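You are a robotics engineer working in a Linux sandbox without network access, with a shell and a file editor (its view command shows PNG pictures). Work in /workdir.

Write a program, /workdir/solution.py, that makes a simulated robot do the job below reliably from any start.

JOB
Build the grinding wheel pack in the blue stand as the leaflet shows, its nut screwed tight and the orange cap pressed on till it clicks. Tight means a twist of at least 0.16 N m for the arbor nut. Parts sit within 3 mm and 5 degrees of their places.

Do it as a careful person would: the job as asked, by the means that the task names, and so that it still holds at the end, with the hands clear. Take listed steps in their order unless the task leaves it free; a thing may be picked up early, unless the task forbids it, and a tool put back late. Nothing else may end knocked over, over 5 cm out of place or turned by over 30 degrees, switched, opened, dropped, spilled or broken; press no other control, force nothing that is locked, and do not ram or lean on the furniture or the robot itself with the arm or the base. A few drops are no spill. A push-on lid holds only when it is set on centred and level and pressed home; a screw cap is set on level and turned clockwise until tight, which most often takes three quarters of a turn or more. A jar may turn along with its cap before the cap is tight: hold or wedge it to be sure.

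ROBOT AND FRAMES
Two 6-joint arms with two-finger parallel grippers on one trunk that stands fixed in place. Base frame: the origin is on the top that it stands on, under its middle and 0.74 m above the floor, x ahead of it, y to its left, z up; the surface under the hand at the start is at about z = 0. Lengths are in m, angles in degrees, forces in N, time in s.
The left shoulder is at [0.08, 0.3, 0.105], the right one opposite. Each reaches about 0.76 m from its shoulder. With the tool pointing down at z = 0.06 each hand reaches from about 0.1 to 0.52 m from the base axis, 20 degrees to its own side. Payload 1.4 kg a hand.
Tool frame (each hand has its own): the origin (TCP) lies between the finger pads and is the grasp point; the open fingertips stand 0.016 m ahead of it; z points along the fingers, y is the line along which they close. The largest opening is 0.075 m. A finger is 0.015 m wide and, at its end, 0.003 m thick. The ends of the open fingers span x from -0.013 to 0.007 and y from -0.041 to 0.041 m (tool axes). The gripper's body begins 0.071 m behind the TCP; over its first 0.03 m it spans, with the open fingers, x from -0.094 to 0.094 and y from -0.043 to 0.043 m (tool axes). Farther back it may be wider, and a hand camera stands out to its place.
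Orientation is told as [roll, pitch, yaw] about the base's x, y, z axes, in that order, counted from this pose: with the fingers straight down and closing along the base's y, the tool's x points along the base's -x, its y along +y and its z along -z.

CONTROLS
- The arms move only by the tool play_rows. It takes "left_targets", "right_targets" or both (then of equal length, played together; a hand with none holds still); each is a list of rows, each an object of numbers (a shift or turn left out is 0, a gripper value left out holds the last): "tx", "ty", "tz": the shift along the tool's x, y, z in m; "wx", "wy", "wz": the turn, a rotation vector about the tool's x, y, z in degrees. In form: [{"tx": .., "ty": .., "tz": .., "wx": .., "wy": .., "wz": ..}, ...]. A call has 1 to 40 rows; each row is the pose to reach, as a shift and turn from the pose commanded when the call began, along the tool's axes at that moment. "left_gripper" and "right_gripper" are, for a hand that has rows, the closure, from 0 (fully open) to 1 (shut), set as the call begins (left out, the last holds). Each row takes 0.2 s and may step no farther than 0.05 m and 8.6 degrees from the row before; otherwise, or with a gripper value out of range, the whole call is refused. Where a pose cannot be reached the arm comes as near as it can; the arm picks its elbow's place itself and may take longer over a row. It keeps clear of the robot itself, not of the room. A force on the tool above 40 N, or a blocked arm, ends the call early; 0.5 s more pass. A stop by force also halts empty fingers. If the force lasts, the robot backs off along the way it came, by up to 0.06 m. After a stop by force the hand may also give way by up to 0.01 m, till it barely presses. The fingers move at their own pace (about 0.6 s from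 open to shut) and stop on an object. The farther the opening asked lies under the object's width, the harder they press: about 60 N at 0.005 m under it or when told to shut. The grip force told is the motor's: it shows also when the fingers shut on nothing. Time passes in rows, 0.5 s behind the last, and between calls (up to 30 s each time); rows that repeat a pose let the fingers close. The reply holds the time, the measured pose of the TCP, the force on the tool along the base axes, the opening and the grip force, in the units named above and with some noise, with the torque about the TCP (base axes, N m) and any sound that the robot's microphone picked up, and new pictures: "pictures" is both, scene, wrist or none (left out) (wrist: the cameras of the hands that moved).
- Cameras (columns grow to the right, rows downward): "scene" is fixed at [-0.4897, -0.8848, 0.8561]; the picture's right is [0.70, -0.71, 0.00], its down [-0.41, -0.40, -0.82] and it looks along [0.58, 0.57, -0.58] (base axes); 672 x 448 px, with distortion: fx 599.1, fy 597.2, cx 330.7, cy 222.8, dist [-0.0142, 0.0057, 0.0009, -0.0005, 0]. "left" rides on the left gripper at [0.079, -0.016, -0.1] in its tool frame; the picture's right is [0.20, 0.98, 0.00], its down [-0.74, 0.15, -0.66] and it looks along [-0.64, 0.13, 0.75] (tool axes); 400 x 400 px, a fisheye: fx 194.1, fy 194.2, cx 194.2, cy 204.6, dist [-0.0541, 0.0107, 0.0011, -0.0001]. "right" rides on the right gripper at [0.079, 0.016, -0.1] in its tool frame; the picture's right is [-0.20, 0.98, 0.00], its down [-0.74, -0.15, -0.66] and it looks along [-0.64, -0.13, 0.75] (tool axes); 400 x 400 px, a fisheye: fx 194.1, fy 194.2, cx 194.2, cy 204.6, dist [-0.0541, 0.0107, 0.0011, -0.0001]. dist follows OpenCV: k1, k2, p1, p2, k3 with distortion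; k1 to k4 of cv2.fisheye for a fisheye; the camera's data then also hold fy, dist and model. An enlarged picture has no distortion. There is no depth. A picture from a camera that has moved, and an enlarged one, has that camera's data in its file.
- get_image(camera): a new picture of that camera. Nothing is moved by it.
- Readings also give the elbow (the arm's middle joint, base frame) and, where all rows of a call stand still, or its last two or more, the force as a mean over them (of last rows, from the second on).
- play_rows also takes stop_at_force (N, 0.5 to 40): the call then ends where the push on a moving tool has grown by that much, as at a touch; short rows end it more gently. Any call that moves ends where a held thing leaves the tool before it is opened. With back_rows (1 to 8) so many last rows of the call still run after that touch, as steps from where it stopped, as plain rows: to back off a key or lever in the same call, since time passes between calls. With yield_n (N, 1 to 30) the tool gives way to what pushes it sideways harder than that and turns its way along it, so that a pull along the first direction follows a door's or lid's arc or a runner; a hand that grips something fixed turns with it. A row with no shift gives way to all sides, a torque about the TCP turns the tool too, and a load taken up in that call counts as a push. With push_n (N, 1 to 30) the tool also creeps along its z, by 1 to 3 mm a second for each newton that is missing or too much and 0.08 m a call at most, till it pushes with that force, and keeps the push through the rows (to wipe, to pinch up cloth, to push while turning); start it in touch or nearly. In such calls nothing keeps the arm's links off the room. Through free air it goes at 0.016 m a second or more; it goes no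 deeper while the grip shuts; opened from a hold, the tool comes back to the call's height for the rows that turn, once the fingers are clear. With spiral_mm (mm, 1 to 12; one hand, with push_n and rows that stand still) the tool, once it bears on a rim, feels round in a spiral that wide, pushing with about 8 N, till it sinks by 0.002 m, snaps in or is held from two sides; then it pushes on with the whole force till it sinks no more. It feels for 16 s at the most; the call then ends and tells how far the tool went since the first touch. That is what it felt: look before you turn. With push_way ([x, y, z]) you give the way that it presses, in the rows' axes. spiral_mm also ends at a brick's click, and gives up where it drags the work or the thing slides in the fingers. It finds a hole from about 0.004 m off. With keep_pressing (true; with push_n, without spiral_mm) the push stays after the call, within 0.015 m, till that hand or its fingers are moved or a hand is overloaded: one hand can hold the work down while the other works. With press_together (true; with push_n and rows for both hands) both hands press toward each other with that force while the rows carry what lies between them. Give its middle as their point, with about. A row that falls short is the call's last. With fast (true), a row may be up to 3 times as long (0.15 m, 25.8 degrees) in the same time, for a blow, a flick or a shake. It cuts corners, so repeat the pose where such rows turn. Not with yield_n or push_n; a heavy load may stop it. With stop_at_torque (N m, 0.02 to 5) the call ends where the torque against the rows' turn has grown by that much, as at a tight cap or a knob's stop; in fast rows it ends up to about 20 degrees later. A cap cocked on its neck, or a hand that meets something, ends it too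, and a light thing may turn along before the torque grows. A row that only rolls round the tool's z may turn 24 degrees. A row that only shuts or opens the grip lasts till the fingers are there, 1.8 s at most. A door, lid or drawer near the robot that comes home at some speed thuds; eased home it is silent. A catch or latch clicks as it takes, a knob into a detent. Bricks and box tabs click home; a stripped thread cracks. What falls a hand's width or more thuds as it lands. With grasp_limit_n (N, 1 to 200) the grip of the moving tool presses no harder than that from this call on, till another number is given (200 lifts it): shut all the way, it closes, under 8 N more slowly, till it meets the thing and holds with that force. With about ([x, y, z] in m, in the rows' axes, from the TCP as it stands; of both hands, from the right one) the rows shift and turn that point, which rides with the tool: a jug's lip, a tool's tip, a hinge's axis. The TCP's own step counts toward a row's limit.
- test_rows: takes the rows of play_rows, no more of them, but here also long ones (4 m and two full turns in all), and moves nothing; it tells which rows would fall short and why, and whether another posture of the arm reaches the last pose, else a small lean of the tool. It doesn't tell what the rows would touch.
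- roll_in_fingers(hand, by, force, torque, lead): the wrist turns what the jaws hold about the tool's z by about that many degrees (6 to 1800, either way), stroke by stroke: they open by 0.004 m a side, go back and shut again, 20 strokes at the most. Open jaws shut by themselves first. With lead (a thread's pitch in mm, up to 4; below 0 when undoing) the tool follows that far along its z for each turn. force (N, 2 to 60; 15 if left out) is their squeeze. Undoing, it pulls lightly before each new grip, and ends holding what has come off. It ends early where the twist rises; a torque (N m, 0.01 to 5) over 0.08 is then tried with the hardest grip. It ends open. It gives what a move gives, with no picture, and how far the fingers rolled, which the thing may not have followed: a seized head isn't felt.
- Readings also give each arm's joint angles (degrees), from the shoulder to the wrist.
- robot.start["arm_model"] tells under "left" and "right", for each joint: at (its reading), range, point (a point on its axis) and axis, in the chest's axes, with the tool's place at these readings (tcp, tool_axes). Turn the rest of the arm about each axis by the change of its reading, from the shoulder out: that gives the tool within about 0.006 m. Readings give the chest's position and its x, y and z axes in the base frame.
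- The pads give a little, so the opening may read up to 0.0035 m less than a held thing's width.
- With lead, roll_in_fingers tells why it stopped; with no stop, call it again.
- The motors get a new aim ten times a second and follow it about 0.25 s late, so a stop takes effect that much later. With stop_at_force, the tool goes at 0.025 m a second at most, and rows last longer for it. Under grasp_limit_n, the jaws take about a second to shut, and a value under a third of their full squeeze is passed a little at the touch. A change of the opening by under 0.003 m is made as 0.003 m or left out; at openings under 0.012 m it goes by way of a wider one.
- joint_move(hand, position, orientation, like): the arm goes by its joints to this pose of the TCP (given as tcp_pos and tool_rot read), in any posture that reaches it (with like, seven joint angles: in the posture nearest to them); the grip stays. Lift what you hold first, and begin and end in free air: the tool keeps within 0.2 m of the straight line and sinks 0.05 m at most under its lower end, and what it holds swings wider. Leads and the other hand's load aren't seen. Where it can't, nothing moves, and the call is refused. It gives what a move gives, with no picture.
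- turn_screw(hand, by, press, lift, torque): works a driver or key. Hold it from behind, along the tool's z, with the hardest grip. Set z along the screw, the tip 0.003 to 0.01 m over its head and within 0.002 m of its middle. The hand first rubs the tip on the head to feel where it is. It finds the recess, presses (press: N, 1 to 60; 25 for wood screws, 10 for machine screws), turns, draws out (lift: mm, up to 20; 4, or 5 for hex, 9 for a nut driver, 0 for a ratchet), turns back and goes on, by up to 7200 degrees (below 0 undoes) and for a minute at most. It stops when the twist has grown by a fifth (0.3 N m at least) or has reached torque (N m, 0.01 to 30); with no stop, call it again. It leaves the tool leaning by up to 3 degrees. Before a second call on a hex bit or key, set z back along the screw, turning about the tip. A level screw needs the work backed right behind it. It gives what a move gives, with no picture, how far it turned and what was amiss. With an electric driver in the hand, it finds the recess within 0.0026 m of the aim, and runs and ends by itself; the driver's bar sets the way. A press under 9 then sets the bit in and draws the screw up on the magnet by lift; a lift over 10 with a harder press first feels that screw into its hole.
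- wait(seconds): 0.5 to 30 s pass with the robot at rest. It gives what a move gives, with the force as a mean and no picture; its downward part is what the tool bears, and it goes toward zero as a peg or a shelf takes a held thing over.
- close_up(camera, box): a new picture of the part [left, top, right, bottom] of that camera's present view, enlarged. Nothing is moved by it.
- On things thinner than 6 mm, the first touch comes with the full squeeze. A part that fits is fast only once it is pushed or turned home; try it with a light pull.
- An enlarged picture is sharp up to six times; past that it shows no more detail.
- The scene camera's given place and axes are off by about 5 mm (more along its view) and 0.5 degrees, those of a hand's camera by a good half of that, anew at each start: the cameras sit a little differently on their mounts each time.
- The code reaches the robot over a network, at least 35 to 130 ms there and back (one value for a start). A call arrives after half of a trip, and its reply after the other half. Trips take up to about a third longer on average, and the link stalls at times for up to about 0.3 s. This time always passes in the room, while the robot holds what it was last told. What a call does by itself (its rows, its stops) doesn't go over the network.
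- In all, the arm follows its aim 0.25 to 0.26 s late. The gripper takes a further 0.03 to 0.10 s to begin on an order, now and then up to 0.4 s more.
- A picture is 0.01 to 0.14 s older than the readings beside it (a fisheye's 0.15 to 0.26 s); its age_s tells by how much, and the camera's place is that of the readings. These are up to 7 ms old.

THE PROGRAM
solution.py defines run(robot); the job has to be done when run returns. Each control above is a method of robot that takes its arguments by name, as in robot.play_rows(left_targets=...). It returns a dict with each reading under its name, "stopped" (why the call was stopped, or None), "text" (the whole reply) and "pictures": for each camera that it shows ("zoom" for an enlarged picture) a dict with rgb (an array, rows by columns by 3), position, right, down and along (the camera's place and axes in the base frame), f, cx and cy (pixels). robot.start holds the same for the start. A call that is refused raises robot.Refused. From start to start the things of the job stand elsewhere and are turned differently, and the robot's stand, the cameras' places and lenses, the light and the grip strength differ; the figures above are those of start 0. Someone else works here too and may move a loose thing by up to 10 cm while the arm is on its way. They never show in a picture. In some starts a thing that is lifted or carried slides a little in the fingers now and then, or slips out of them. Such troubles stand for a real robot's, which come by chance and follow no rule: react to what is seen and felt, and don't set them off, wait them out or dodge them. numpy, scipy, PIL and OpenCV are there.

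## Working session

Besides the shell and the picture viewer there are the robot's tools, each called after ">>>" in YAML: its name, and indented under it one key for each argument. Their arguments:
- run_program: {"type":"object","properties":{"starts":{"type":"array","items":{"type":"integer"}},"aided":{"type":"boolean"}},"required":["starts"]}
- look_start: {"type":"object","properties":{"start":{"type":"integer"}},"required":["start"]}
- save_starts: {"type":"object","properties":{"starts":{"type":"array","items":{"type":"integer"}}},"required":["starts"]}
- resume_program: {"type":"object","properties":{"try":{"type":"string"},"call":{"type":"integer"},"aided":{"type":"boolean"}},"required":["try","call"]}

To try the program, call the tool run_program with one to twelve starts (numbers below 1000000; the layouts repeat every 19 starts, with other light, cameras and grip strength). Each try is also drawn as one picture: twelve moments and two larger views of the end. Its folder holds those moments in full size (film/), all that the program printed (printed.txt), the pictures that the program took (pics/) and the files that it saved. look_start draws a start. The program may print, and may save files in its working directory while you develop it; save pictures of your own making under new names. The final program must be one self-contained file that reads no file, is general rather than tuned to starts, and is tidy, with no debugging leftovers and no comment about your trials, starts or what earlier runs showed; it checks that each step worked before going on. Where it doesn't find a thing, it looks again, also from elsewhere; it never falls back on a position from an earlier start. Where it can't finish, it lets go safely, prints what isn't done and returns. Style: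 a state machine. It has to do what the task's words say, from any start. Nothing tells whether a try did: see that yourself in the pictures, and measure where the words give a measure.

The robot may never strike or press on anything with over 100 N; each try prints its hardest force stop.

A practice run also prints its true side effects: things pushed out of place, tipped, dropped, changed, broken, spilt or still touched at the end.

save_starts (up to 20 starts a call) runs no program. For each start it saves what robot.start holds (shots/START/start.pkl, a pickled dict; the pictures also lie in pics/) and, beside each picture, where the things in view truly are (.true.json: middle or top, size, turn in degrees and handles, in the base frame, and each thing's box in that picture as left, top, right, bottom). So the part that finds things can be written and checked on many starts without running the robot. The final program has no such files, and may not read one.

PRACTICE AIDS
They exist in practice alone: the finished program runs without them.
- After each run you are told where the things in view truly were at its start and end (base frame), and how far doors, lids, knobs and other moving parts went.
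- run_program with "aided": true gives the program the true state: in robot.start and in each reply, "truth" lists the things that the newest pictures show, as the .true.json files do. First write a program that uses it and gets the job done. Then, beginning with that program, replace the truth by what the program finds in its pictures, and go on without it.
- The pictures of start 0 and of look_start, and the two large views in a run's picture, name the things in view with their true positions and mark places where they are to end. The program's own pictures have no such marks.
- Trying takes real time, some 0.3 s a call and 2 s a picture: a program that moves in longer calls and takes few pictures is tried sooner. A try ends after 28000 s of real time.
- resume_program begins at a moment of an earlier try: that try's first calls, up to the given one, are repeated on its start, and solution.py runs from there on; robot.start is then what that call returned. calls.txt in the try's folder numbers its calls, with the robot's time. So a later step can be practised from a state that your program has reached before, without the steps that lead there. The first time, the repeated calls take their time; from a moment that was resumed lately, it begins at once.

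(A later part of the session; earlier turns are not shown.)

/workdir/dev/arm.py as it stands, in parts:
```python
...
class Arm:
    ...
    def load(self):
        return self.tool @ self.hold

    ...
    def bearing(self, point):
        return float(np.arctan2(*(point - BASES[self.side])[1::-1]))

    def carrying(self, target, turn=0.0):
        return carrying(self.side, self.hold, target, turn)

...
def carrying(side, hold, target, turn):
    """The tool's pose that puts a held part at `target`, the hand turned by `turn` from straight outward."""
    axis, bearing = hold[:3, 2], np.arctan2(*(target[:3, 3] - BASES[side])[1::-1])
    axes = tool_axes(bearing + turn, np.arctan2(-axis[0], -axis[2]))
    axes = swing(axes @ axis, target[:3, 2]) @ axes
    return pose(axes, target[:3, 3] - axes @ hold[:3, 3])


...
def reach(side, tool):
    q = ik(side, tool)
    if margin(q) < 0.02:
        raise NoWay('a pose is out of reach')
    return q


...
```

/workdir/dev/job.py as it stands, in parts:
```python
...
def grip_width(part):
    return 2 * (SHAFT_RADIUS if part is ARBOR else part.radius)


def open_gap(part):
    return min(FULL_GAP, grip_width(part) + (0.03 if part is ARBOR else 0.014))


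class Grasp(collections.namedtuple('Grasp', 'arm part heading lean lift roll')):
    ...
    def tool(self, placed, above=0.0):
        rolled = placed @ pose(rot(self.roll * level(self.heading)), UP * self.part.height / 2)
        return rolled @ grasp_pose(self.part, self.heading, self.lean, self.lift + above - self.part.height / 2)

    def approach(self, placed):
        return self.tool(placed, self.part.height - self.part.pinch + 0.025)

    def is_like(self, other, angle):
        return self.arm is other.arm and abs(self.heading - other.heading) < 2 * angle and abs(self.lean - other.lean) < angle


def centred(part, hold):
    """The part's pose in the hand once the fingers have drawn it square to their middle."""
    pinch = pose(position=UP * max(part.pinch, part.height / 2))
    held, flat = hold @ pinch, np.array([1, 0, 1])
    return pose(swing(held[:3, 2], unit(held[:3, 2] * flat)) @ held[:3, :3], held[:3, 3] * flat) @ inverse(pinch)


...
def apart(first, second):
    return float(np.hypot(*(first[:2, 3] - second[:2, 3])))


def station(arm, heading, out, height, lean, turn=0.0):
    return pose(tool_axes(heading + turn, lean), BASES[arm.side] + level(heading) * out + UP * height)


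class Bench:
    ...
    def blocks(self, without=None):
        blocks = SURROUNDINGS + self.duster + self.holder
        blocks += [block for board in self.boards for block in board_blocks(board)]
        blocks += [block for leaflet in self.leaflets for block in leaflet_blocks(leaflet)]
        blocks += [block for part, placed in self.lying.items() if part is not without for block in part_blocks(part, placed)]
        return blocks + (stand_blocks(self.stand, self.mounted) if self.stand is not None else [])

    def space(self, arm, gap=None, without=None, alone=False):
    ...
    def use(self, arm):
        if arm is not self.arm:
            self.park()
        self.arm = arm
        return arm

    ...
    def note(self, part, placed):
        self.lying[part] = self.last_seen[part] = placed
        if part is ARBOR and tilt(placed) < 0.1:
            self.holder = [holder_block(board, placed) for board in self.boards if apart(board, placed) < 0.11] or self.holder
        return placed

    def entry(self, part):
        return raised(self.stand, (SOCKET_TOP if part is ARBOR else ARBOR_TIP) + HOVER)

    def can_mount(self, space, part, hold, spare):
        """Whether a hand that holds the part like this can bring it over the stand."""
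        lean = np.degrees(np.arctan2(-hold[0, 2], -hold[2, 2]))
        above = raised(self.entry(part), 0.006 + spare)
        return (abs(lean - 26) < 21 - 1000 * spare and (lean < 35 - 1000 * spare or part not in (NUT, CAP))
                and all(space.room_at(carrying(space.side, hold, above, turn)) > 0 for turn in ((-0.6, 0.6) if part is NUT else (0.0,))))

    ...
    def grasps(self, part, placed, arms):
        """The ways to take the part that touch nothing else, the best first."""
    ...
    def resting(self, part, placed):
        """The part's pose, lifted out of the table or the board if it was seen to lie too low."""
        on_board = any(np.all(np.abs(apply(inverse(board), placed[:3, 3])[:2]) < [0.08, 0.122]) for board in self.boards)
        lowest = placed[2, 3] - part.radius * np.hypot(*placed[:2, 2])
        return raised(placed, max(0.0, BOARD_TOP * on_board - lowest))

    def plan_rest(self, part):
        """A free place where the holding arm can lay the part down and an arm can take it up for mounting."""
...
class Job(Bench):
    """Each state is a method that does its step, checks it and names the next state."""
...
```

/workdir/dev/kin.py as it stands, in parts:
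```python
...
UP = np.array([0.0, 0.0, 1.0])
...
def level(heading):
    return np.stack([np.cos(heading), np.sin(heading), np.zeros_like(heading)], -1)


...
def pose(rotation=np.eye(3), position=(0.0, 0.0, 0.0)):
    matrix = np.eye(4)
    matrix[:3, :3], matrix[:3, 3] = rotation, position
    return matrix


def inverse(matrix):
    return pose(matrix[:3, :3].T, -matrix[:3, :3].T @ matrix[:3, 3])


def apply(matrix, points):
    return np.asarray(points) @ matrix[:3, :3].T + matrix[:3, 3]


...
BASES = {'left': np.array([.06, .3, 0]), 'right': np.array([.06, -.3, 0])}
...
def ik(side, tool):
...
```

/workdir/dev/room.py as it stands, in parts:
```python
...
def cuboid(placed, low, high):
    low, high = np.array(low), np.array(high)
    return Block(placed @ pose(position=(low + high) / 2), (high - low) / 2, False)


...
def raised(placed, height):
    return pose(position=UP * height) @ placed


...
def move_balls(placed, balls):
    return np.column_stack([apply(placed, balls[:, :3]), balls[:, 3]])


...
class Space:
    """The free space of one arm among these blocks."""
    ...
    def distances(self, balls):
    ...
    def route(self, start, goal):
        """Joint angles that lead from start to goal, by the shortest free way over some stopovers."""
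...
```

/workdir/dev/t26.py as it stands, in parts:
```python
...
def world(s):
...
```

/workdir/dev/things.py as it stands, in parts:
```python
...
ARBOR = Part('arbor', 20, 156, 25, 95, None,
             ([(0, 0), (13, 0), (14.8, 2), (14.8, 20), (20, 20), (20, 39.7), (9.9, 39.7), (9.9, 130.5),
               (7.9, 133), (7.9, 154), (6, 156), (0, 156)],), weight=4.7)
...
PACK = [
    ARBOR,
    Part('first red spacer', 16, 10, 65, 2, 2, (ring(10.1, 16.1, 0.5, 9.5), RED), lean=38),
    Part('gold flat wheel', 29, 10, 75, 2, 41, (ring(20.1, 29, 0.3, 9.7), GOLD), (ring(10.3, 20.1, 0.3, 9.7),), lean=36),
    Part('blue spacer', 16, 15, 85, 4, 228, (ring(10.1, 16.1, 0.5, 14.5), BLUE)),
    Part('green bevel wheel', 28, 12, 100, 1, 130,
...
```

```bash
cd /workdir/dev; cat t26.py; cat util.py; cat shim.py | head -40; cat cam.py shapes.py; nproc
```

```text
from t15 import *
exec(compile(open('job.py').read(),'job.py','exec'))
from t21 import TN,P
class R: pass
def world(s):
    r=R(); r.start=pickle.load(open(f'../shots/{s}/start.pkl','rb')); J=Job(r); T=collections.defaultdict(list)
    for t in truth(s)+(truth(19) if s==0 else []):
        if all(t['centre']!=u['centre'] for u in T[t['name']]): T[t['name']].append(t)
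    for _,V,TT in views(f'020_start{s}'): T=collections.defaultdict(list,TT)
    J.stand=P(T['arbor stand'][0]); J.boards=[P(T[n][0]) for n in('wheel board','spacer board')]; J.leaflets=[P(T['leaflet'][0])@pose(position=[-.096,0,0])]
    for part in PACK:
        ts=T[TN.get(part.name,part.name)]
        if len(ts)<1+('second' in part.name): continue
        t=ts['second' in part.name]; c=np.array(t['centre']); best=None
        sp=Space('left',[b for bd in J.boards for b in board_blocks(bd)]+stand_blocks(J.stand,[])+SURROUNDINGS[:1],None)
        rim=np.column_stack([level(np.arange(36)*np.pi/18)*part.radius,np.zeros(36)]); rim=np.concatenate([rim,rim*.8,rim*.65])
        for a in np.arange(36)*np.pi/18 if t['tilt']>1 else [0.]:
            Rm=rot(level(a)*np.radians(t['tilt'])); pl=pose(Rm,c-Rm[:,2]*part.height/2); d=sum(min(0,sp.distance(b[None])) for b in move_balls(pl,rim))
            if best is None or d>best[0]: best=(d,pl)
        J.note(part,best[1])
    return J
if __name__=='__main__':
  for s in map(int,sys.argv[1:]) if sys.argv[1:] else range(19):
    J=world(s); o=[]; t0=time.time()
    for part in PACK:
        if part in J.lying:
            pl=J.lying[part]; tl=np.degrees(np.arccos(pl[2,2]))
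            try:
                g=next(J.grasps(part,J.resting(part,pl),J.arms)); sp=J.space(g.arm,open_gap(part),alone=True); sp.route(ik(g.arm.side,station(g.arm,0.,.23,.25,.5)),ik(g.arm.side,g.approach(pl))); turn=np.degrees(g.heading-g.arm.bearing(pl[:3,3]))
                mounts=round(np.degrees(g.lean)) in J.leans(g.arm,part)
                if not mounts or g.roll or g.lift or abs(turn)>45 or abs(np.degrees(g.lean)-part.lean)>12: o.append('%s(%.2f,%.2f t%.0f): %s T%.0f L%.0f +%.0f%s'%(part.name.split()[-2:][0][:4],*pl[:2,3],tl,g.arm.side[0],turn,np.degrees(g.lean),g.lift*1000,(' roll%s'%g.roll if g.roll else '')+('' if mounts else ' PASS')))
            except (Setback,StopIteration): o.append('%s(%.2f,%.2f t%.0f): FAIL'%(part.name,*pl[:2,3],tl))
            del J.lying[part]
        J.mounted.append(part)
    print(s,'; '.join(o),'%.0fs'%(time.time()-t0))
import sys, pickle, json, glob, os
_d=os.path.dirname(os.path.abspath(__file__))
for f in ('kin.py','cam.py','shapes.py','things.py','arm.py','room.py','see.py','kinx.py'): exec(compile(open(_d+'/'+f).read(),f,'exec'))
np.set_printoptions(precision=2, suppress=True, linewidth=200)
from PIL import Image
def load(f):
    p=json.load(open(f.replace('.png','.json'))); p['rgb']=np.asarray(Image.open(f).convert('RGB')); return View(p)
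def draw(view,bodies,placed,k=2,gamma=.7,img=None,normals=False):
    if img is None: img=cv2.resize((255*(view.rgb/255)**gamma).astype('uint8'),None,fx=k,fy=k,interpolation=cv2.INTER_CUBIC)
    _,at,n,_,o=contour(view,bodies,placed)
    for a,nn,oo in zip(at,n,o):
        p=((a+.5)*k-.5)
        cv2.circle(img,tuple(int(v*16) for v in p),12,(255,0,255) if oo else (0,255,255),-1,cv2.LINE_AA,4)
        if normals and oo: cv2.line(img,tuple(int(v) for v in p),tuple(int(v) for v in p+8*nn),(255,255,0))
    return img
def sheet(ims,cols,out='/tmp/a.png'):
    h=max(i.shape[0] for i in ims); w=max(i.shape[1] for i in ims); rows=(len(ims)+cols-1)//cols
    W=np.zeros((h*rows,w*cols,3),'uint8')
    for i,im in enumerate(ims): W[i//cols*h:i//cols*h+im.shape[0],i%cols*w:i%cols*w+im.shape[1]]=im
    Image.fromarray(W).save(out)
def views(pat):
    for d in sorted(glob.glob(_d+'/../runs/'+pat)):
        V,T=pickle.load(open(d+'/views.pkl','rb')); out=[]
        for e in V:
            v=View.__new__(View); v.__dict__.update(e['d']); v.rgb=cv2.imdecode(e['png'],1); v.tone=cv2.GaussianBlur(v.rgb.astype(np.float32),(0,0),.9)
            v.covers=[(fingers(e['gap'],1.0)+PALM,inverse(e['mount']))] if e['side']!='scene' else []; v.tag=e['tag']; v.side=e['side']; out.append(v)
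        yield d.split('start')[-1],out,T

def _survey(s):
    for arm in s.arms:
        arm.glide(pose(tool_axes(0,.35),arm.tool[:3,3]+UP*.11),.02,rest=2,free=False); arm.anchor()
    for arm in s.arms: s.park(arm); arm.picture()
    s.robot.get_image(camera='scene')
    T=_G['truth']; P=lambda t:pose(rot(UP*np.radians(t['yaw']+90)),[*t['centre'][:2],0])
    s.furniture=leaflet_blocks(P(T['leaflet'][0])@pose(position=[-.096,0,0]))+board_blocks(P(T['wheel board'][0]),False)+board_blocks(P(T['spacer board'][0]),True)
    s.boards=[P(T['wheel board'][0]),P(T['spacer board'][0])]
    C=Calibration(s.arms,P(T['arbor stand'][0]))
    for arm in s.arms:
        b=arm.bearing(C.stand[:3,3]); r=np.linalg.norm(C.stand[:3,3]-BASES[arm.side])
        for db,out,z,turn,lean in ((.25,.22,.21,-.5,.4),(-.2,.25,.21,.5,.35),(0,.2,.2,0,.22),(0,r-.06,.22,0,.75),(0,r-.01,.2,0,.7 if r>.48 else .5)):
            t=pose(tool_axes(b+turn,lean),BASES[arm.side]+level(b+db)*out+UP*z)
            if s.space(arm).room_at(t)>.005: s.travel(arm,t); (C.see_fingers(arm) if db else 0); C.see_stand(arm)
        arm.picture(); s.park(arm)
    s.stand=C.stand
    for arm in s.arms: _p(arm.side,np.degrees(arm.errors[:6]),arm.errors[18:]*_U)
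    _p('stand vs truth',difference(C.stand,P(T['arbor stand'][0]))*_U)
    for part in PACK:
        t=T[_TN.get(part.name,part.name)][-1 if 'second' in part.name else 0]
        s.lying[part]=pose(position=np.array(t['centre'])-UP*part.height/2)
    return State.PICK
Job.survey=_survey


class View:
    """A picture with its lens; `frame` is the camera's pose in the base frame."""

    def __init__(self, picture):
        self.rgb = np.ascontiguousarray(picture['rgb'], np.uint8)
        self.size = np.array(self.rgb.shape[1::-1])
        self.focal = np.array([picture['f'], picture.get('fy', picture['f'])])
        self.centre = np.array([picture['cx'], picture['cy']])
        self.model, self.dist = picture.get('model'), picture.get('dist')
        left, _, right = np.linalg.svd(np.array([picture['right'], picture['down'], picture['along']]).T)
        self.told = pose(left @ right, picture['position'])
        self.frame = self.told
        self.covers = []
        self.tone = cv2.GaussianBlur(self.rgb.astype(np.float32), (0, 0), 0.9)
        self.grain = 1.0 + 1.5 * float(np.median(np.linalg.norm(self.tone[2:] - self.tone[:-2], axis=2)))

    def _bend(self, angle):
        return angle * np.polyval([*self.dist[::-1], 1.0], angle ** 2)

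    def _distort(self, flat):
        k1, k2, p1, p2, k3 = self.dist
        x, y = flat[..., 0], flat[..., 1]
        r2 = x * x + y * y
        gain = 1 + r2 * (k1 + r2 * (k2 + r2 * k3))
        return np.stack([x * gain + 2 * p1 * x * y + p2 * (r2 + 2 * x * x),
                         y * gain + 2 * p2 * x * y + p1 * (r2 + 2 * y * y)], -1)

    def pixels(self, points):
        """Where points, given in the camera's axes, show."""
        points = np.asarray(points, float)
        if self.model == 'fisheye':
            radius = np.linalg.norm(points[..., :2], axis=-1, keepdims=True) + 1e-12
            flat = points[..., :2] / radius * self._bend(np.arctan2(radius, points[..., 2:]))
        else:
            flat = points[..., :2] / np.maximum(points[..., 2:], 1e-3)
            if self.model == 'radial':
                flat = self._distort(np.clip(flat, -2, 2))
        return flat * self.focal + self.centre

    def rays(self, pixels):
        """Unit lines of sight, in the camera's axes."""
        seen = (np.asarray(pixels, float) - self.centre) / self.focal
        if self.model == 'fisheye':
            radius = np.linalg.norm(seen, axis=-1, keepdims=True) + 1e-12
            angle = radius.copy()
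            for _ in range(6):
                angle += radius - self._bend(angle)
            return np.concatenate([seen / radius * np.sin(angle), np.cos(angle)], -1)
        flat = seen.copy()
        for _ in range(4 if self.model == 'radial' else 0):
            flat += seen - self._distort(flat)
        return unit(np.concatenate([flat, np.ones_like(flat[..., :1])], -1))

    def sample(self, at):
        at = np.asarray(at, np.float32)
        return cv2.remap(self.tone, at[..., 0], at[..., 1], cv2.INTER_LINEAR, borderMode=cv2.BORDER_REPLICATE)

    def zoom_box(self, points):
        """The smallest box whose enlargement shows these points (camera axes)."""
        flat = np.clip(points[:, :2] / np.maximum(points[:, 2:], 1e-3), -1.5, 1.5)
        low, high = flat.min(0), flat.max(0)
        corners = np.array([[x, y, 1.0] for x in (low[0], high[0]) for y in (low[1], high[1])])
        at = self.pixels(corners)
        box = np.array([at[:2, 0].max(), at[::2, 1].max(), at[2:, 0].min(), at[1::2, 1].min()])
        return [int(v) for v in np.clip(np.round(box), 0, np.tile(self.size, 2))]


# ---------------------------------------------------------------- solids, and fitting them to a picture

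class Turned:
    """A solid of revolution about z, from its section: (radius, height) in mm, anticlockwise."""

    def __init__(self, section, tint=(0, 0, 0), lift=0.0):
        self.tint = np.array(tint, float)
        self.corner = np.array(section, float) / 1000 + [0.0, lift]
        self.step = np.roll(self.corner, -1, 0) - self.corner
        self.length = np.linalg.norm(self.step, axis=1)
        self.normal = self.step[:, ::-1] * [1, -1] / self.length[:, None]

    def hit(self, eye, rays):
        """How far along each ray from the eye the solid begins."""
        nr, nz = self.normal.T
        rest = (self.normal * self.corner).sum(1) - nz * eye[2]
        rise = rays[:, 2:] * nz
        a = nr ** 2 * (rays[:, :2] ** 2).sum(1, keepdims=True) - rise ** 2 + 1e-18
        b = nr ** 2 * (rays[:, :2] @ eye[:2])[:, None] + rest * rise
        c = nr ** 2 * (eye[:2] @ eye[:2]) - rest ** 2
        root = np.sqrt(np.maximum(b * b - a * c, 0))
        far = np.stack([(-b - root) / a, (-b + root) / a])
        r = np.hypot(eye[0] + far * rays[:, :1], eye[1] + far * rays[:, 1:2]) - self.corner[:, 0]
        z = eye[2] + far * rays[:, 2:] - self.corner[:, 1]
        along = (r * self.step[:, 0] + z * self.step[:, 1]) / self.length ** 2
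        real = (np.abs(r * nr + z * nz) < 1e-6) & (along >= 0) & (along <= 1) & (far > 0)
        return np.where(real, far, np.inf).min((0, 2))

    def edges(self, eye, spacing):
        """Points on the rims and flanks that may show, with their tangents."""
        bearing, distance = np.arctan2(eye[1], eye[0]), np.hypot(*eye[:2]) + 1e-9
        for k, (radius, height) in enumerate(self.corner):
            if radius > 0:
                out = level(np.linspace(0, 2 * np.pi, max(12, int(2 * np.pi * radius / spacing)), endpoint=False))
                sight = np.stack([out @ eye - radius, np.full(len(out), eye[2] - height)], 1)
                out = out[(sight @ self.normal[k - 1] > 0) | (sight @ self.normal[k] > 0)]
                yield out * radius + UP * height, np.cross(UP, out)
            nr, nz = self.normal[k]
            cosine = (nr * radius + nz * (height - eye[2])) / (nr * distance) if abs(nr) > 0.1 else 2
            count = int(self.length[k] / spacing)
            if abs(cosine) < 1 and 2 * radius + self.step[k, 0] > 0 and count:
                section = self.corner[k] + self.step[k] * (np.arange(count)[:, None] + 0.5) / count
                for sign in (1, -1):
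                    plane = np.array([level(bearing + sign * np.arccos(cosine)), UP])
                    yield section @ plane, np.tile(unit(self.step[k] @ plane), (count, 1))


class Hull:
    """A convex solid: all that lies within `rounding` of the hull of its corners (mm)."""

    def __init__(self, corners, tint=(0, 0, 0), rounding=0.0):
        self.tint, self.rounding = np.array(tint, float), rounding / 1000
        self.corners = np.array(corners, float) / 1000
        hull = ConvexHull(self.corners)
        self.planes = hull.equations
        self.seams = [(a, b, self.corners[np.intersect1d(hull.simplices[a], hull.simplices[b])])
                      for a, others in enumerate(hull.neighbors) for b in others
                      if a < b and not np.allclose(self.planes[a], self.planes[b])]

    def hit(self, eye, rays):
        slope = rays @ self.planes[:, :3].T + 1e-12
        far = (0.7 * self.rounding - self.planes @ [*eye, 1.0]) / slope
        enters, leaves = np.where(slope < 0, far, 0).max(1), np.where(slope > 0, far, np.inf).min(1)
        return np.where(enters < leaves, enters, np.inf)

    def edges(self, eye, spacing):
        faces_eye = self.planes @ [*eye, 1.0] > self.rounding
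        for a, b, (start, end) in self.seams:
            if faces_eye[a] != faces_eye[b]:
                out = unit(np.cross(eye - start, end - start))
                out *= np.sign(out @ (start - self.corners.mean(0)))
                count = max(1, int(np.linalg.norm(end - start) / spacing))
                spots = (np.arange(count)[:, None] + 0.5) / count
                yield start + spots * (end - start) + out * self.rounding, np.tile(unit(end - start), (count, 1))


def box_corners(low, high):
    return np.array(list(itertools.product(*zip(low, high))), float)


def depths(solids, placed, rays):
    """For each solid, placed in the camera's frame, how far along each ray it begins."""
    eye = inverse(placed)[:3, 3]
    return np.array([solid.hit(eye, rays @ placed[:3, :3]) for solid in solids])


def nearest_solid(solids, placed, rays):
    far = depths(solids, placed, rays)
    return np.where(np.isfinite(far.min(0)), far.argmin(0), -1)


def contour(view, solids, placed, pixel_spacing=4.0):
    """The edge points that show: model points, pixels, normals, the change of tint across, and which are borders."""
    sight = view.rays(view.size / 2 + np.array([[0, 0], [1, 0], [0, 1]]))
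    pixel = np.linalg.norm(placed[:3, 3]) * np.linalg.norm(sight[1:] - sight[0], axis=1).mean()
    pieces = [piece for solid in solids for piece in solid.edges(inverse(placed)[:3, 3], pixel_spacing * pixel)]
    points, tangents = (np.concatenate(column) for column in zip(*pieces))
    seen = apply(placed, points)
    at = view.pixels(seen)
    shows = np.all((at > 3) & (at < view.size - 4), 1)
    for cover, where in [(solids, placed), *view.covers]:
        shows[shows] = depths(cover, where, unit(seen[shows])).min(0) > np.linalg.norm(seen[shows], axis=1) - 0.0003
    points, at = points[shows], at[shows]
    way = view.pixels(apply(placed, points + 1e-4 * tangents[shows])) - at
    normal = unit(way[:, ::-1] * [-1, 1] + 1e-12)
    aside = max(1.0, 0.0012 / pixel) * normal
    before, after = (nearest_solid(solids, placed, view.rays(at + side * aside)) for side in (-1, 1))
    tints = np.array([solid.tint for solid in solids] + [np.zeros(3)])
    change = tints[before] - tints[after]
    return points, at, normal, change, change.any(1) | ((before < 0) != (after < 0))


def chroma(colours):
    return (colours - colours.mean(-1, keepdims=True)) / (colours.mean(-1, keepdims=True) + 10)


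def edge_candidates(view, at, normal, tint, reach):
    """Along each normal: where the picture has edges, and how well each suits the expected change of tint."""
    offsets = np.arange(-reach, reach + 1)
    line = at[:, None] + offsets[:, None] * normal[:, None]
    colours = sum(view.sample(line + side * normal[:, None, ::-1] * [1, -1]) for side in (-1.5, 0, 1.5)) / 3
    fall = colours[:, :-2] - colours[:, 2:]
    slope = np.linalg.norm(fall, axis=2)
    tinted = tint.any(1)
    slope[tinted] = 0.1 * slope[tinted] + np.maximum((fall[tinted] * unit(tint[tinted])[:, None]).sum(2), 0)
    left, mid, right = slope[:, :-2], slope[:, 1:-1], slope[:, 2:]
    where = offsets[2:-2] + np.clip((right - left) / (2 * np.maximum(2 * mid - left - right, 1e-6)), -0.5, 0.5)
    contrast = mid / (colours[:, 2:-2].mean(2) + 20)
    hued = np.ptp(tint, axis=1) > 0
    hue = (chroma(colours[hued]) * unit(tint[hued])[:, None]).sum(2)
    contrast[hued] = 0.3 * contrast[hued] + np.maximum(hue[:, :-4] - hue[:, 4:], 0)
    strength = ((mid > left) & (mid >= right)) * mid ** 2 / (mid ** 2 + view.grain ** 2)
    return where, strength * contrast / (contrast.max(1, keepdims=True) + 1e-9)


Fit = collections.namedtuple('Fit', 'placed information match')


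def fit_edges(view, solids, prior, doubt, widths, placed):
    """Pull the solids' edges onto the picture's, from coarse to fine. Poses are in the camera's frame."""
    firmness = np.linalg.inv(doubt)
    is_round = all(isinstance(solid, Turned) for solid in solids)
    for width in widths:
        found = contour(view, solids, placed, 3.0 if width < 3 else 5.0)
        if width > 3:
            found = [column[found[-1]] for column in found]
        points, at, normal, tint, border = found
        if border.sum() < 12:
            return Fit(placed, firmness, 0.0)
        where, strength = edge_candidates(view, at, normal, tint, int(2.5 * width + 4))
        for _ in range(4):
            seen = apply(placed, points)
            now = view.pixels(seen)
            shift = np.stack([((view.pixels(seen + step) - now) * normal).sum(1) for step in 1e-5 * np.eye(3)], 1) / 1e-5
            slopes = np.hstack([shift, np.cross(seen - placed[:3, 3], shift)])
            gap = where - ((now - at) * normal).sum(1, keepdims=True)
            pull = strength * np.exp(-gap ** 2 / (2 * width ** 2))
            miss = (pull ** 2 * gap).sum(1) / ((pull ** 2).sum(1) + 1e-12)
            trust = pull.max(1) / (pull.max(1) + 0.2)
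            weight = trust * np.where(border, 1.0, 0.5) / (2 * width) ** 2
            information = slopes.T @ (slopes * weight[:, None])
            pulled = slopes.T @ (weight * miss) - firmness @ difference(placed, prior)
            spin = np.concatenate([np.zeros(3), placed[:3, 2]]) * (1e4 if is_round else 0.0)
            placed = nudge(placed, np.linalg.solve(information + firmness + np.outer(spin, spin), pulled))
    return Fit(placed, information, float(pull.max(1)[border].mean()))


def slide_over(view, solids, placed, span):
    """Slide the solids' borders over the picture, up to `span` metres: the best contrast met, and the pose there."""
    _, at, normal, tint, border = contour(view, solids, placed, 9.0)
    if border.sum() < 8:
        return 0.0, placed
    at, normal, tint = at[border], normal[border], tint[border]
    stride = max(2.0, np.ptp(at, axis=0).mean() / 30)
    count = int(min(span / np.linalg.norm(placed[:3, 3]) * view.focal[0] / stride, 20)) + 1
    shifts = stride * np.array(list(itertools.product(range(-count, count + 1), repeat=2)))
    before, after = (view.sample(shifts[:, None] + at + side * stride * normal) for side in (-1, 1))
    fall = (before - after) / ((before + after).mean(2, keepdims=True) / 2 + 20)
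    hued = np.ptp(tint, axis=1) > 0
    fall[:, hued] = (chroma(before) - chroma(after))[:, hued]
    contrast = np.where(tint.any(1), (fall * unit(tint + 1e-9)).sum(2), 0.5 * np.linalg.norm(fall, axis=2))
    scores = (contrast / (np.abs(contrast) + 0.25)).mean(1)
    sight = view.rays(view.pixels(placed[:3, 3]) + shifts[scores.argmax()])
    return float(scores.max()), pose(swing(unit(placed[:3, 3]), sight)) @ placed
2
```

```bash
cd /workdir/dev; cat t15.py | head -20; cat t21.py | head; cat > t51.py <<'E'
from t26 import *
W=[world(s) for s in range(19)]
out=[]
for J in W: out.append(dict(stand=J.stand,boards=J.boards,leaflets=J.leaflets,lying={PACK.index(p):v for p,v in J.lying.items()}))
pickle.dump(out,open('layouts.pkl','wb'))
import matplotlib; matplotlib.use('Agg'); import matplotlib.pyplot as plt
E
python3 t51.py 2>&1 | tail -1; python3 - <<'E'
import pickle,numpy as np,cv2
L=pickle.load(open('/workdir/dev/layouts.pkl','rb'))
img=np.full((1000,1200,3),255,'uint8')
cols=[(0,0,0),(255,0,0),(200,150,0),(0,0,255),(0,160,0),(255,0,0),(160,0,160),(220,220,0),(150,100,50),(90,90,90),(255,128,0)]
for k in (0,1):
  f=lambda p:(int(600-p[1]*750),int(480+500*k-p[0]*750))
  for l in L:
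    o=l['boards'][1][:3,3]-[.32,-.21,0] if k else np.zeros(3)
    if not k: print(np.round(l['boards'][1][:2,3],2),end=' ')
    for i,p in l['lying'].items(): cv2.circle(img,f(p[:3,3]-o),5,cols[i],-1)
    cv2.circle(img,f(l['stand'][:3,3]-o),12,(0,100,200),1)
  if not k:
    for b in ([.06,.3],[.06,-.3],[0,0]): cv2.circle(img,f(b),40,(0,0,0),2)
    for b in ([.06,.3],[.06,-.3]): cv2.circle(img,f(b),int(.5*750),(0,0,0),1)
cv2.imwrite('/tmp/a.png',img[...,::-1])
E
```

```text
from util import *
import time
def truth(s):
    T={}
    for f in glob.glob(f'../shots/{s}/pics/*.true.json'):
        d=json.load(open(f))
        for t in (d if isinstance(d,list) else d['things']): T[(t['name'],tuple(t['centre']))]=t
    return list(T.values())
if __name__=='__main__':
  for s in range(19):
    T=truth(s); g=lambda n:[t for t in T if t['name']==n][0]
    P=lambda t:pose(rot(UP*np.radians(t['yaw']+90)),[*t['centre'][:2],0])
    S=P(g('arbor stand')); out=f"{s} {S[:2,3]}"
    for side in ('left','right'):
        sp=Space(side,ROBOT_BODY+leaflet_blocks(P(g('leaflet'))@pose(position=[-.096,0,0])),hand_balls(.04))
        h=np.arctan2(*(S[:3,3]-BASES[side])[1::-1])
        ok=[l for l in range(0,56,2) if sp.room_at(pose(position=S[:3,3]+UP*.193)@grasp_pose(PACK[1],h,np.radians(l)))>0]
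        out+=f" {side} r {np.linalg.norm(S[:3,3]-BASES[side]):.2f} {ok[:1]+ok[-1:]}"
    print(out)
  q=ik('left',pose(tool_axes(0,.5),[.3,.3,.2])); t=time.time(); sp=Space('left',ROBOT_BODY*9,hand_balls(.04))
from util import *
import time
U=np.array([1e3]*3+[57.3]*3); np.set_printoptions(precision=0)
P=lambda t:pose(rot(UP*np.radians(t['yaw']+90)),[*t['centre'][:2],0])
D=lambda a,b:(difference(a,b)*U)[[0,1,5]]
TN={'arbor':'grinding arbor','orange cap':'thread cap','first red spacer':'red spacer','second red spacer':'red spacer'}
if __name__=='__main__':
 for s,V,T in views('020*'):
    t0=time.time(); o=[s]
    for v in V:
AttributeError: 'Space' object has no attribute 'distance'. Did you mean: 'distances'?Traceback (most recent call last):
  File "<stdin>", line 2, in <module>
FileNotFoundError: [Errno 2] No such file or directory: '/workdir/dev/layouts.pkl'
```

View /tmp/a.png

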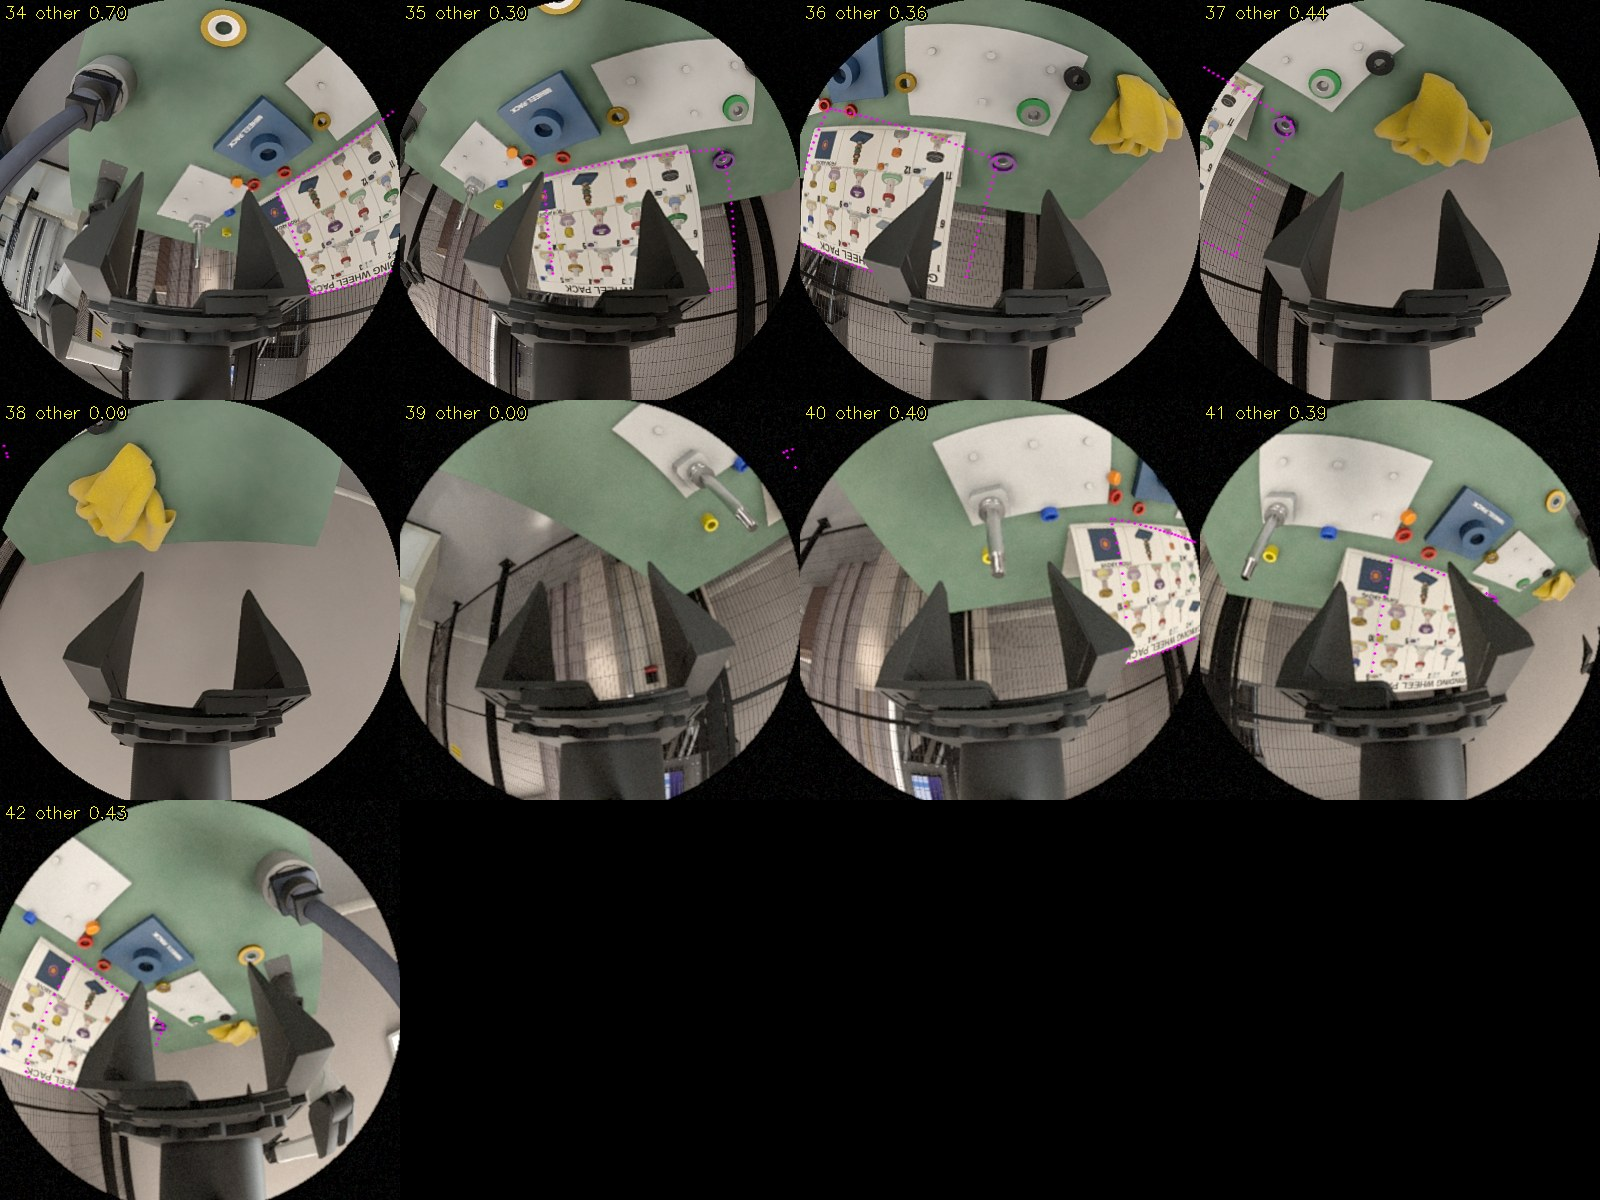

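```bash
cd /workdir/dev; sed -i 's/sp.distance(b\[None\])/sp.distances(b[None]).min()/' t26.py; sed -i '$d' t51.py; python3 t51.py 2>&1 | tail -1; python3 - <<'E'
import pickle,numpy as np,cv2
L=pickle.load(open('/workdir/dev/layouts.pkl','rb'))
img=np.full((700,800,3),255,'uint8')
cols=[(0,0,0),(255,0,0),(200,150,0),(0,0,255),(0,160,0),(255,0,0),(160,0,160),(220,220,0),(150,100,50),(90,90,90),(255,128,0)]
for k in (0,1):
  f=lambda p:(int(400-p[1]*500),int(320+350*k-p[0]*500))
  for l in L:
    o=l['boards'][1][:3,3]-[.32,-.21,0] if k else np.zeros(3)
    if not k: print(np.round(l['boards'][1][:2,3],2),end=' ')
    for i,p in l['lying'].items(): cv2.circle(img,f(p[:3,3]-o),4,cols[i],-1)
    cv2.circle(img,f(l['stand'][:3,3]-o),8,(0,100,200),1)
  if not k:
    for b in ([.06,.3],[.06,-.3],[0,0]): cv2.circle(img,f(b),27,(0,0,0),2)
    for b in ([.06,.3],[.06,-.3]): cv2.circle(img,f(b),int(.5*500),(0,0,0),1)
cv2.imwrite('/tmp/a.png',img[...,::-1])
E
```

```text
[ 0.32 -0.31] [ 0.32 -0.21] [ 0.32 -0.11] [ 0.32 -0.11] [ 0.33 -0.4 ] [ 0.32 -0.11] [ 0.26 -0.38] [ 0.32 -0.21] [ 0.32 -0.31] [ 0.32 -0.3 ] [ 0.32 -0.41] [ 0.32 -0.41] [ 0.32 -0.21] [ 0.32 -0.31] [ 0.27 -0.36] [ 0.32 -0.21] [ 0.32 -0.41] [ 0.3  -0.23] [ 0.32 -0.11] 
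```

View /tmp/a.png

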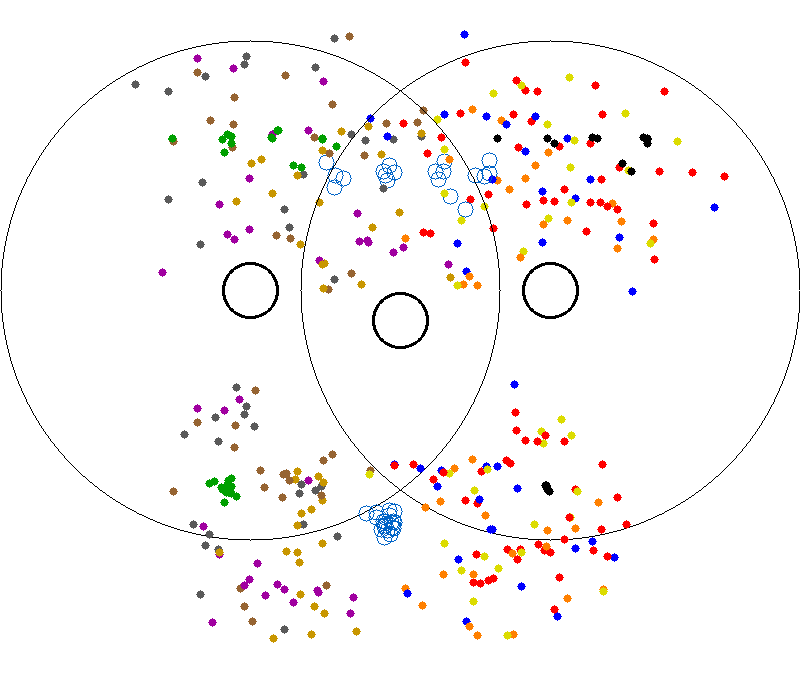

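```bash
cd /workdir/dev; cat > t52.py <<'E'
from t15 import *
exec(compile(open('job.py').read(),'job.py','exec'))
L=pickle.load(open('layouts.pkl','rb'))
class R: pass
r=R(); r.start=pickle.load(open('../shots/0/start.pkl','rb'))
mean={i:np.mean([l['lying'][i][:3,3]-l['boards'][1][:3,3] for l in L if i in l['lying']],0) for i in range(11)}
def sample(seed):
    g=np.random.default_rng(seed); l=L[seed%19]; J=Job(r); J.stand,J.boards,J.leaflets=l['stand'],l['boards'],l['leaflets']
    d=J.boards[1][:3,3]+[-.034,.752,0]; J.duster=[cuboid(pose(position=d),[-.08,-.08,0],[.09,.09,.06])]
    for i in (0,4): J.note(PACK[i],l['lying'][i])
    for i,part in enumerate(PACK):
        while part not in J.lying:
            p=(J.boards[1][:3,3]+mean[i]+level(g.uniform(0,6.28))*.23*g.uniform()**.5)*[1,1,0]
            if not .095<min(np.linalg.norm(p-b) for b in BASES.values())<.55 or p[0]<.055: continue
            pl=J.resting(part,pose(position=p)); rim=np.column_stack([level(np.arange(12)*np.pi/6)*(part.radius+.002)+UP*.002,np.full(12,.001)])
            if Space('left',J.blocks(),None).distances(move_balls(pl,np.concatenate([rim,rim*[.5,.5,1,1]]))).min()<0: continue
            if any(apart(pl,q)<part.radius+o.radius+.012 for o,q in J.lying.items()): continue
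            J.note(part,pl)
    for a in J.arms: a.reading=a.command=ik(a.side,station(a,np.sign(BASES[a.side][1])*.3,.23,.25,.5))
    return J
def at(a,t): a.reading=a.command=reach(a.side,t)
def attempt(J,part):
    s=''
    for n in range(3):
        pl=J.lying[part]; barred=[]
        for g in itertools.islice(J.grasps(part,pl,J.arms),400):
            if any(g.is_like(o,.15) for o in barred): continue
            barred.append(g); a=g.arm
            try: J.space(a,open_gap(part),alone=True).route(ik(a.side,station(a,0.,.23,.25,.5)),ik(a.side,g.approach(pl))); break
            except NoWay: s+='x'
        else: return s+' FAIL grasp'
        s+=' %s T%.0f L%.0f +%.0f r%s'%(a.side[0],np.degrees(g.heading-a.bearing(pl[:3,3])),np.degrees(g.lean),g.lift*1000,g.roll)
        keep=a.reading; J.arm=a; a.part,a.hold,a.gap=part,inverse(g.tool(pl))@J.lying.pop(part),grip_width(part); a.hold=centred(part,a.hold)
        try:
            at(a,g.tool(pl,.045 if part is ARBOR else .028))
            if J.can_mount(J.space(a,alone=True),part,a.hold,0.):
                J.space(a).route(a.q,reach(a.side,a.carrying(raised(J.entry(part),.006)))); return s if n or 'x' in s else ''
            spot,turn=J.plan_rest(part); J.space(a).route(a.q,reach(a.side,a.carrying(raised(spot,.025),turn))); J.note(part,spot); s+=' PASS'
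        except Setback as e: return s+' FAIL '+str(e)
        finally: a.part=None; a.reading=a.command=keep
    return s+' FAIL loops'
if __name__=='__main__':
  for seed in eval(sys.argv[1]):
    J=sample(seed)
    for part in PACK:
        p=J.lying[part][:3,3]; t0=time.time(); s=attempt(J,part)
        if s: print(seed,part.name,p[:2],'leaflet',apply(inverse(J.leaflets[0]),p)[:2],s,'%.0fs'%(time.time()-t0),flush=True)
        J.lying.pop(part,None); J.mounted.append(part)
E
export OMP_NUM_THREADS=1; (timeout 560 python3 t52.py 'range(0,60)' > /tmp/s1.txt 2>&1 &) ; timeout 560 python3 t52.py 'range(60,120)' > /tmp/s2.txt 2>&1; sleep 5; tail -qn1 /tmp/s1.txt /tmp/s2.txt; cat /tmp/s1.txt /tmp/s2.txt | wc -l; grep -h FAIL /tmp/s1.txt /tmp/s2.txt
```

```text
53 gold flat wheel [0.13 0.39] leaflet [-0.34  0.35]  l T-60 L-12 +2 r0.0 PASS r T10 L36 +0 r0.0 6s
113 orange cap [ 0.27 -0.26] leaflet [-0.23 -0.37]  r T60 L12 +0 r0.0 PASS l T0 L16 +0 r0.0 2s
58
```

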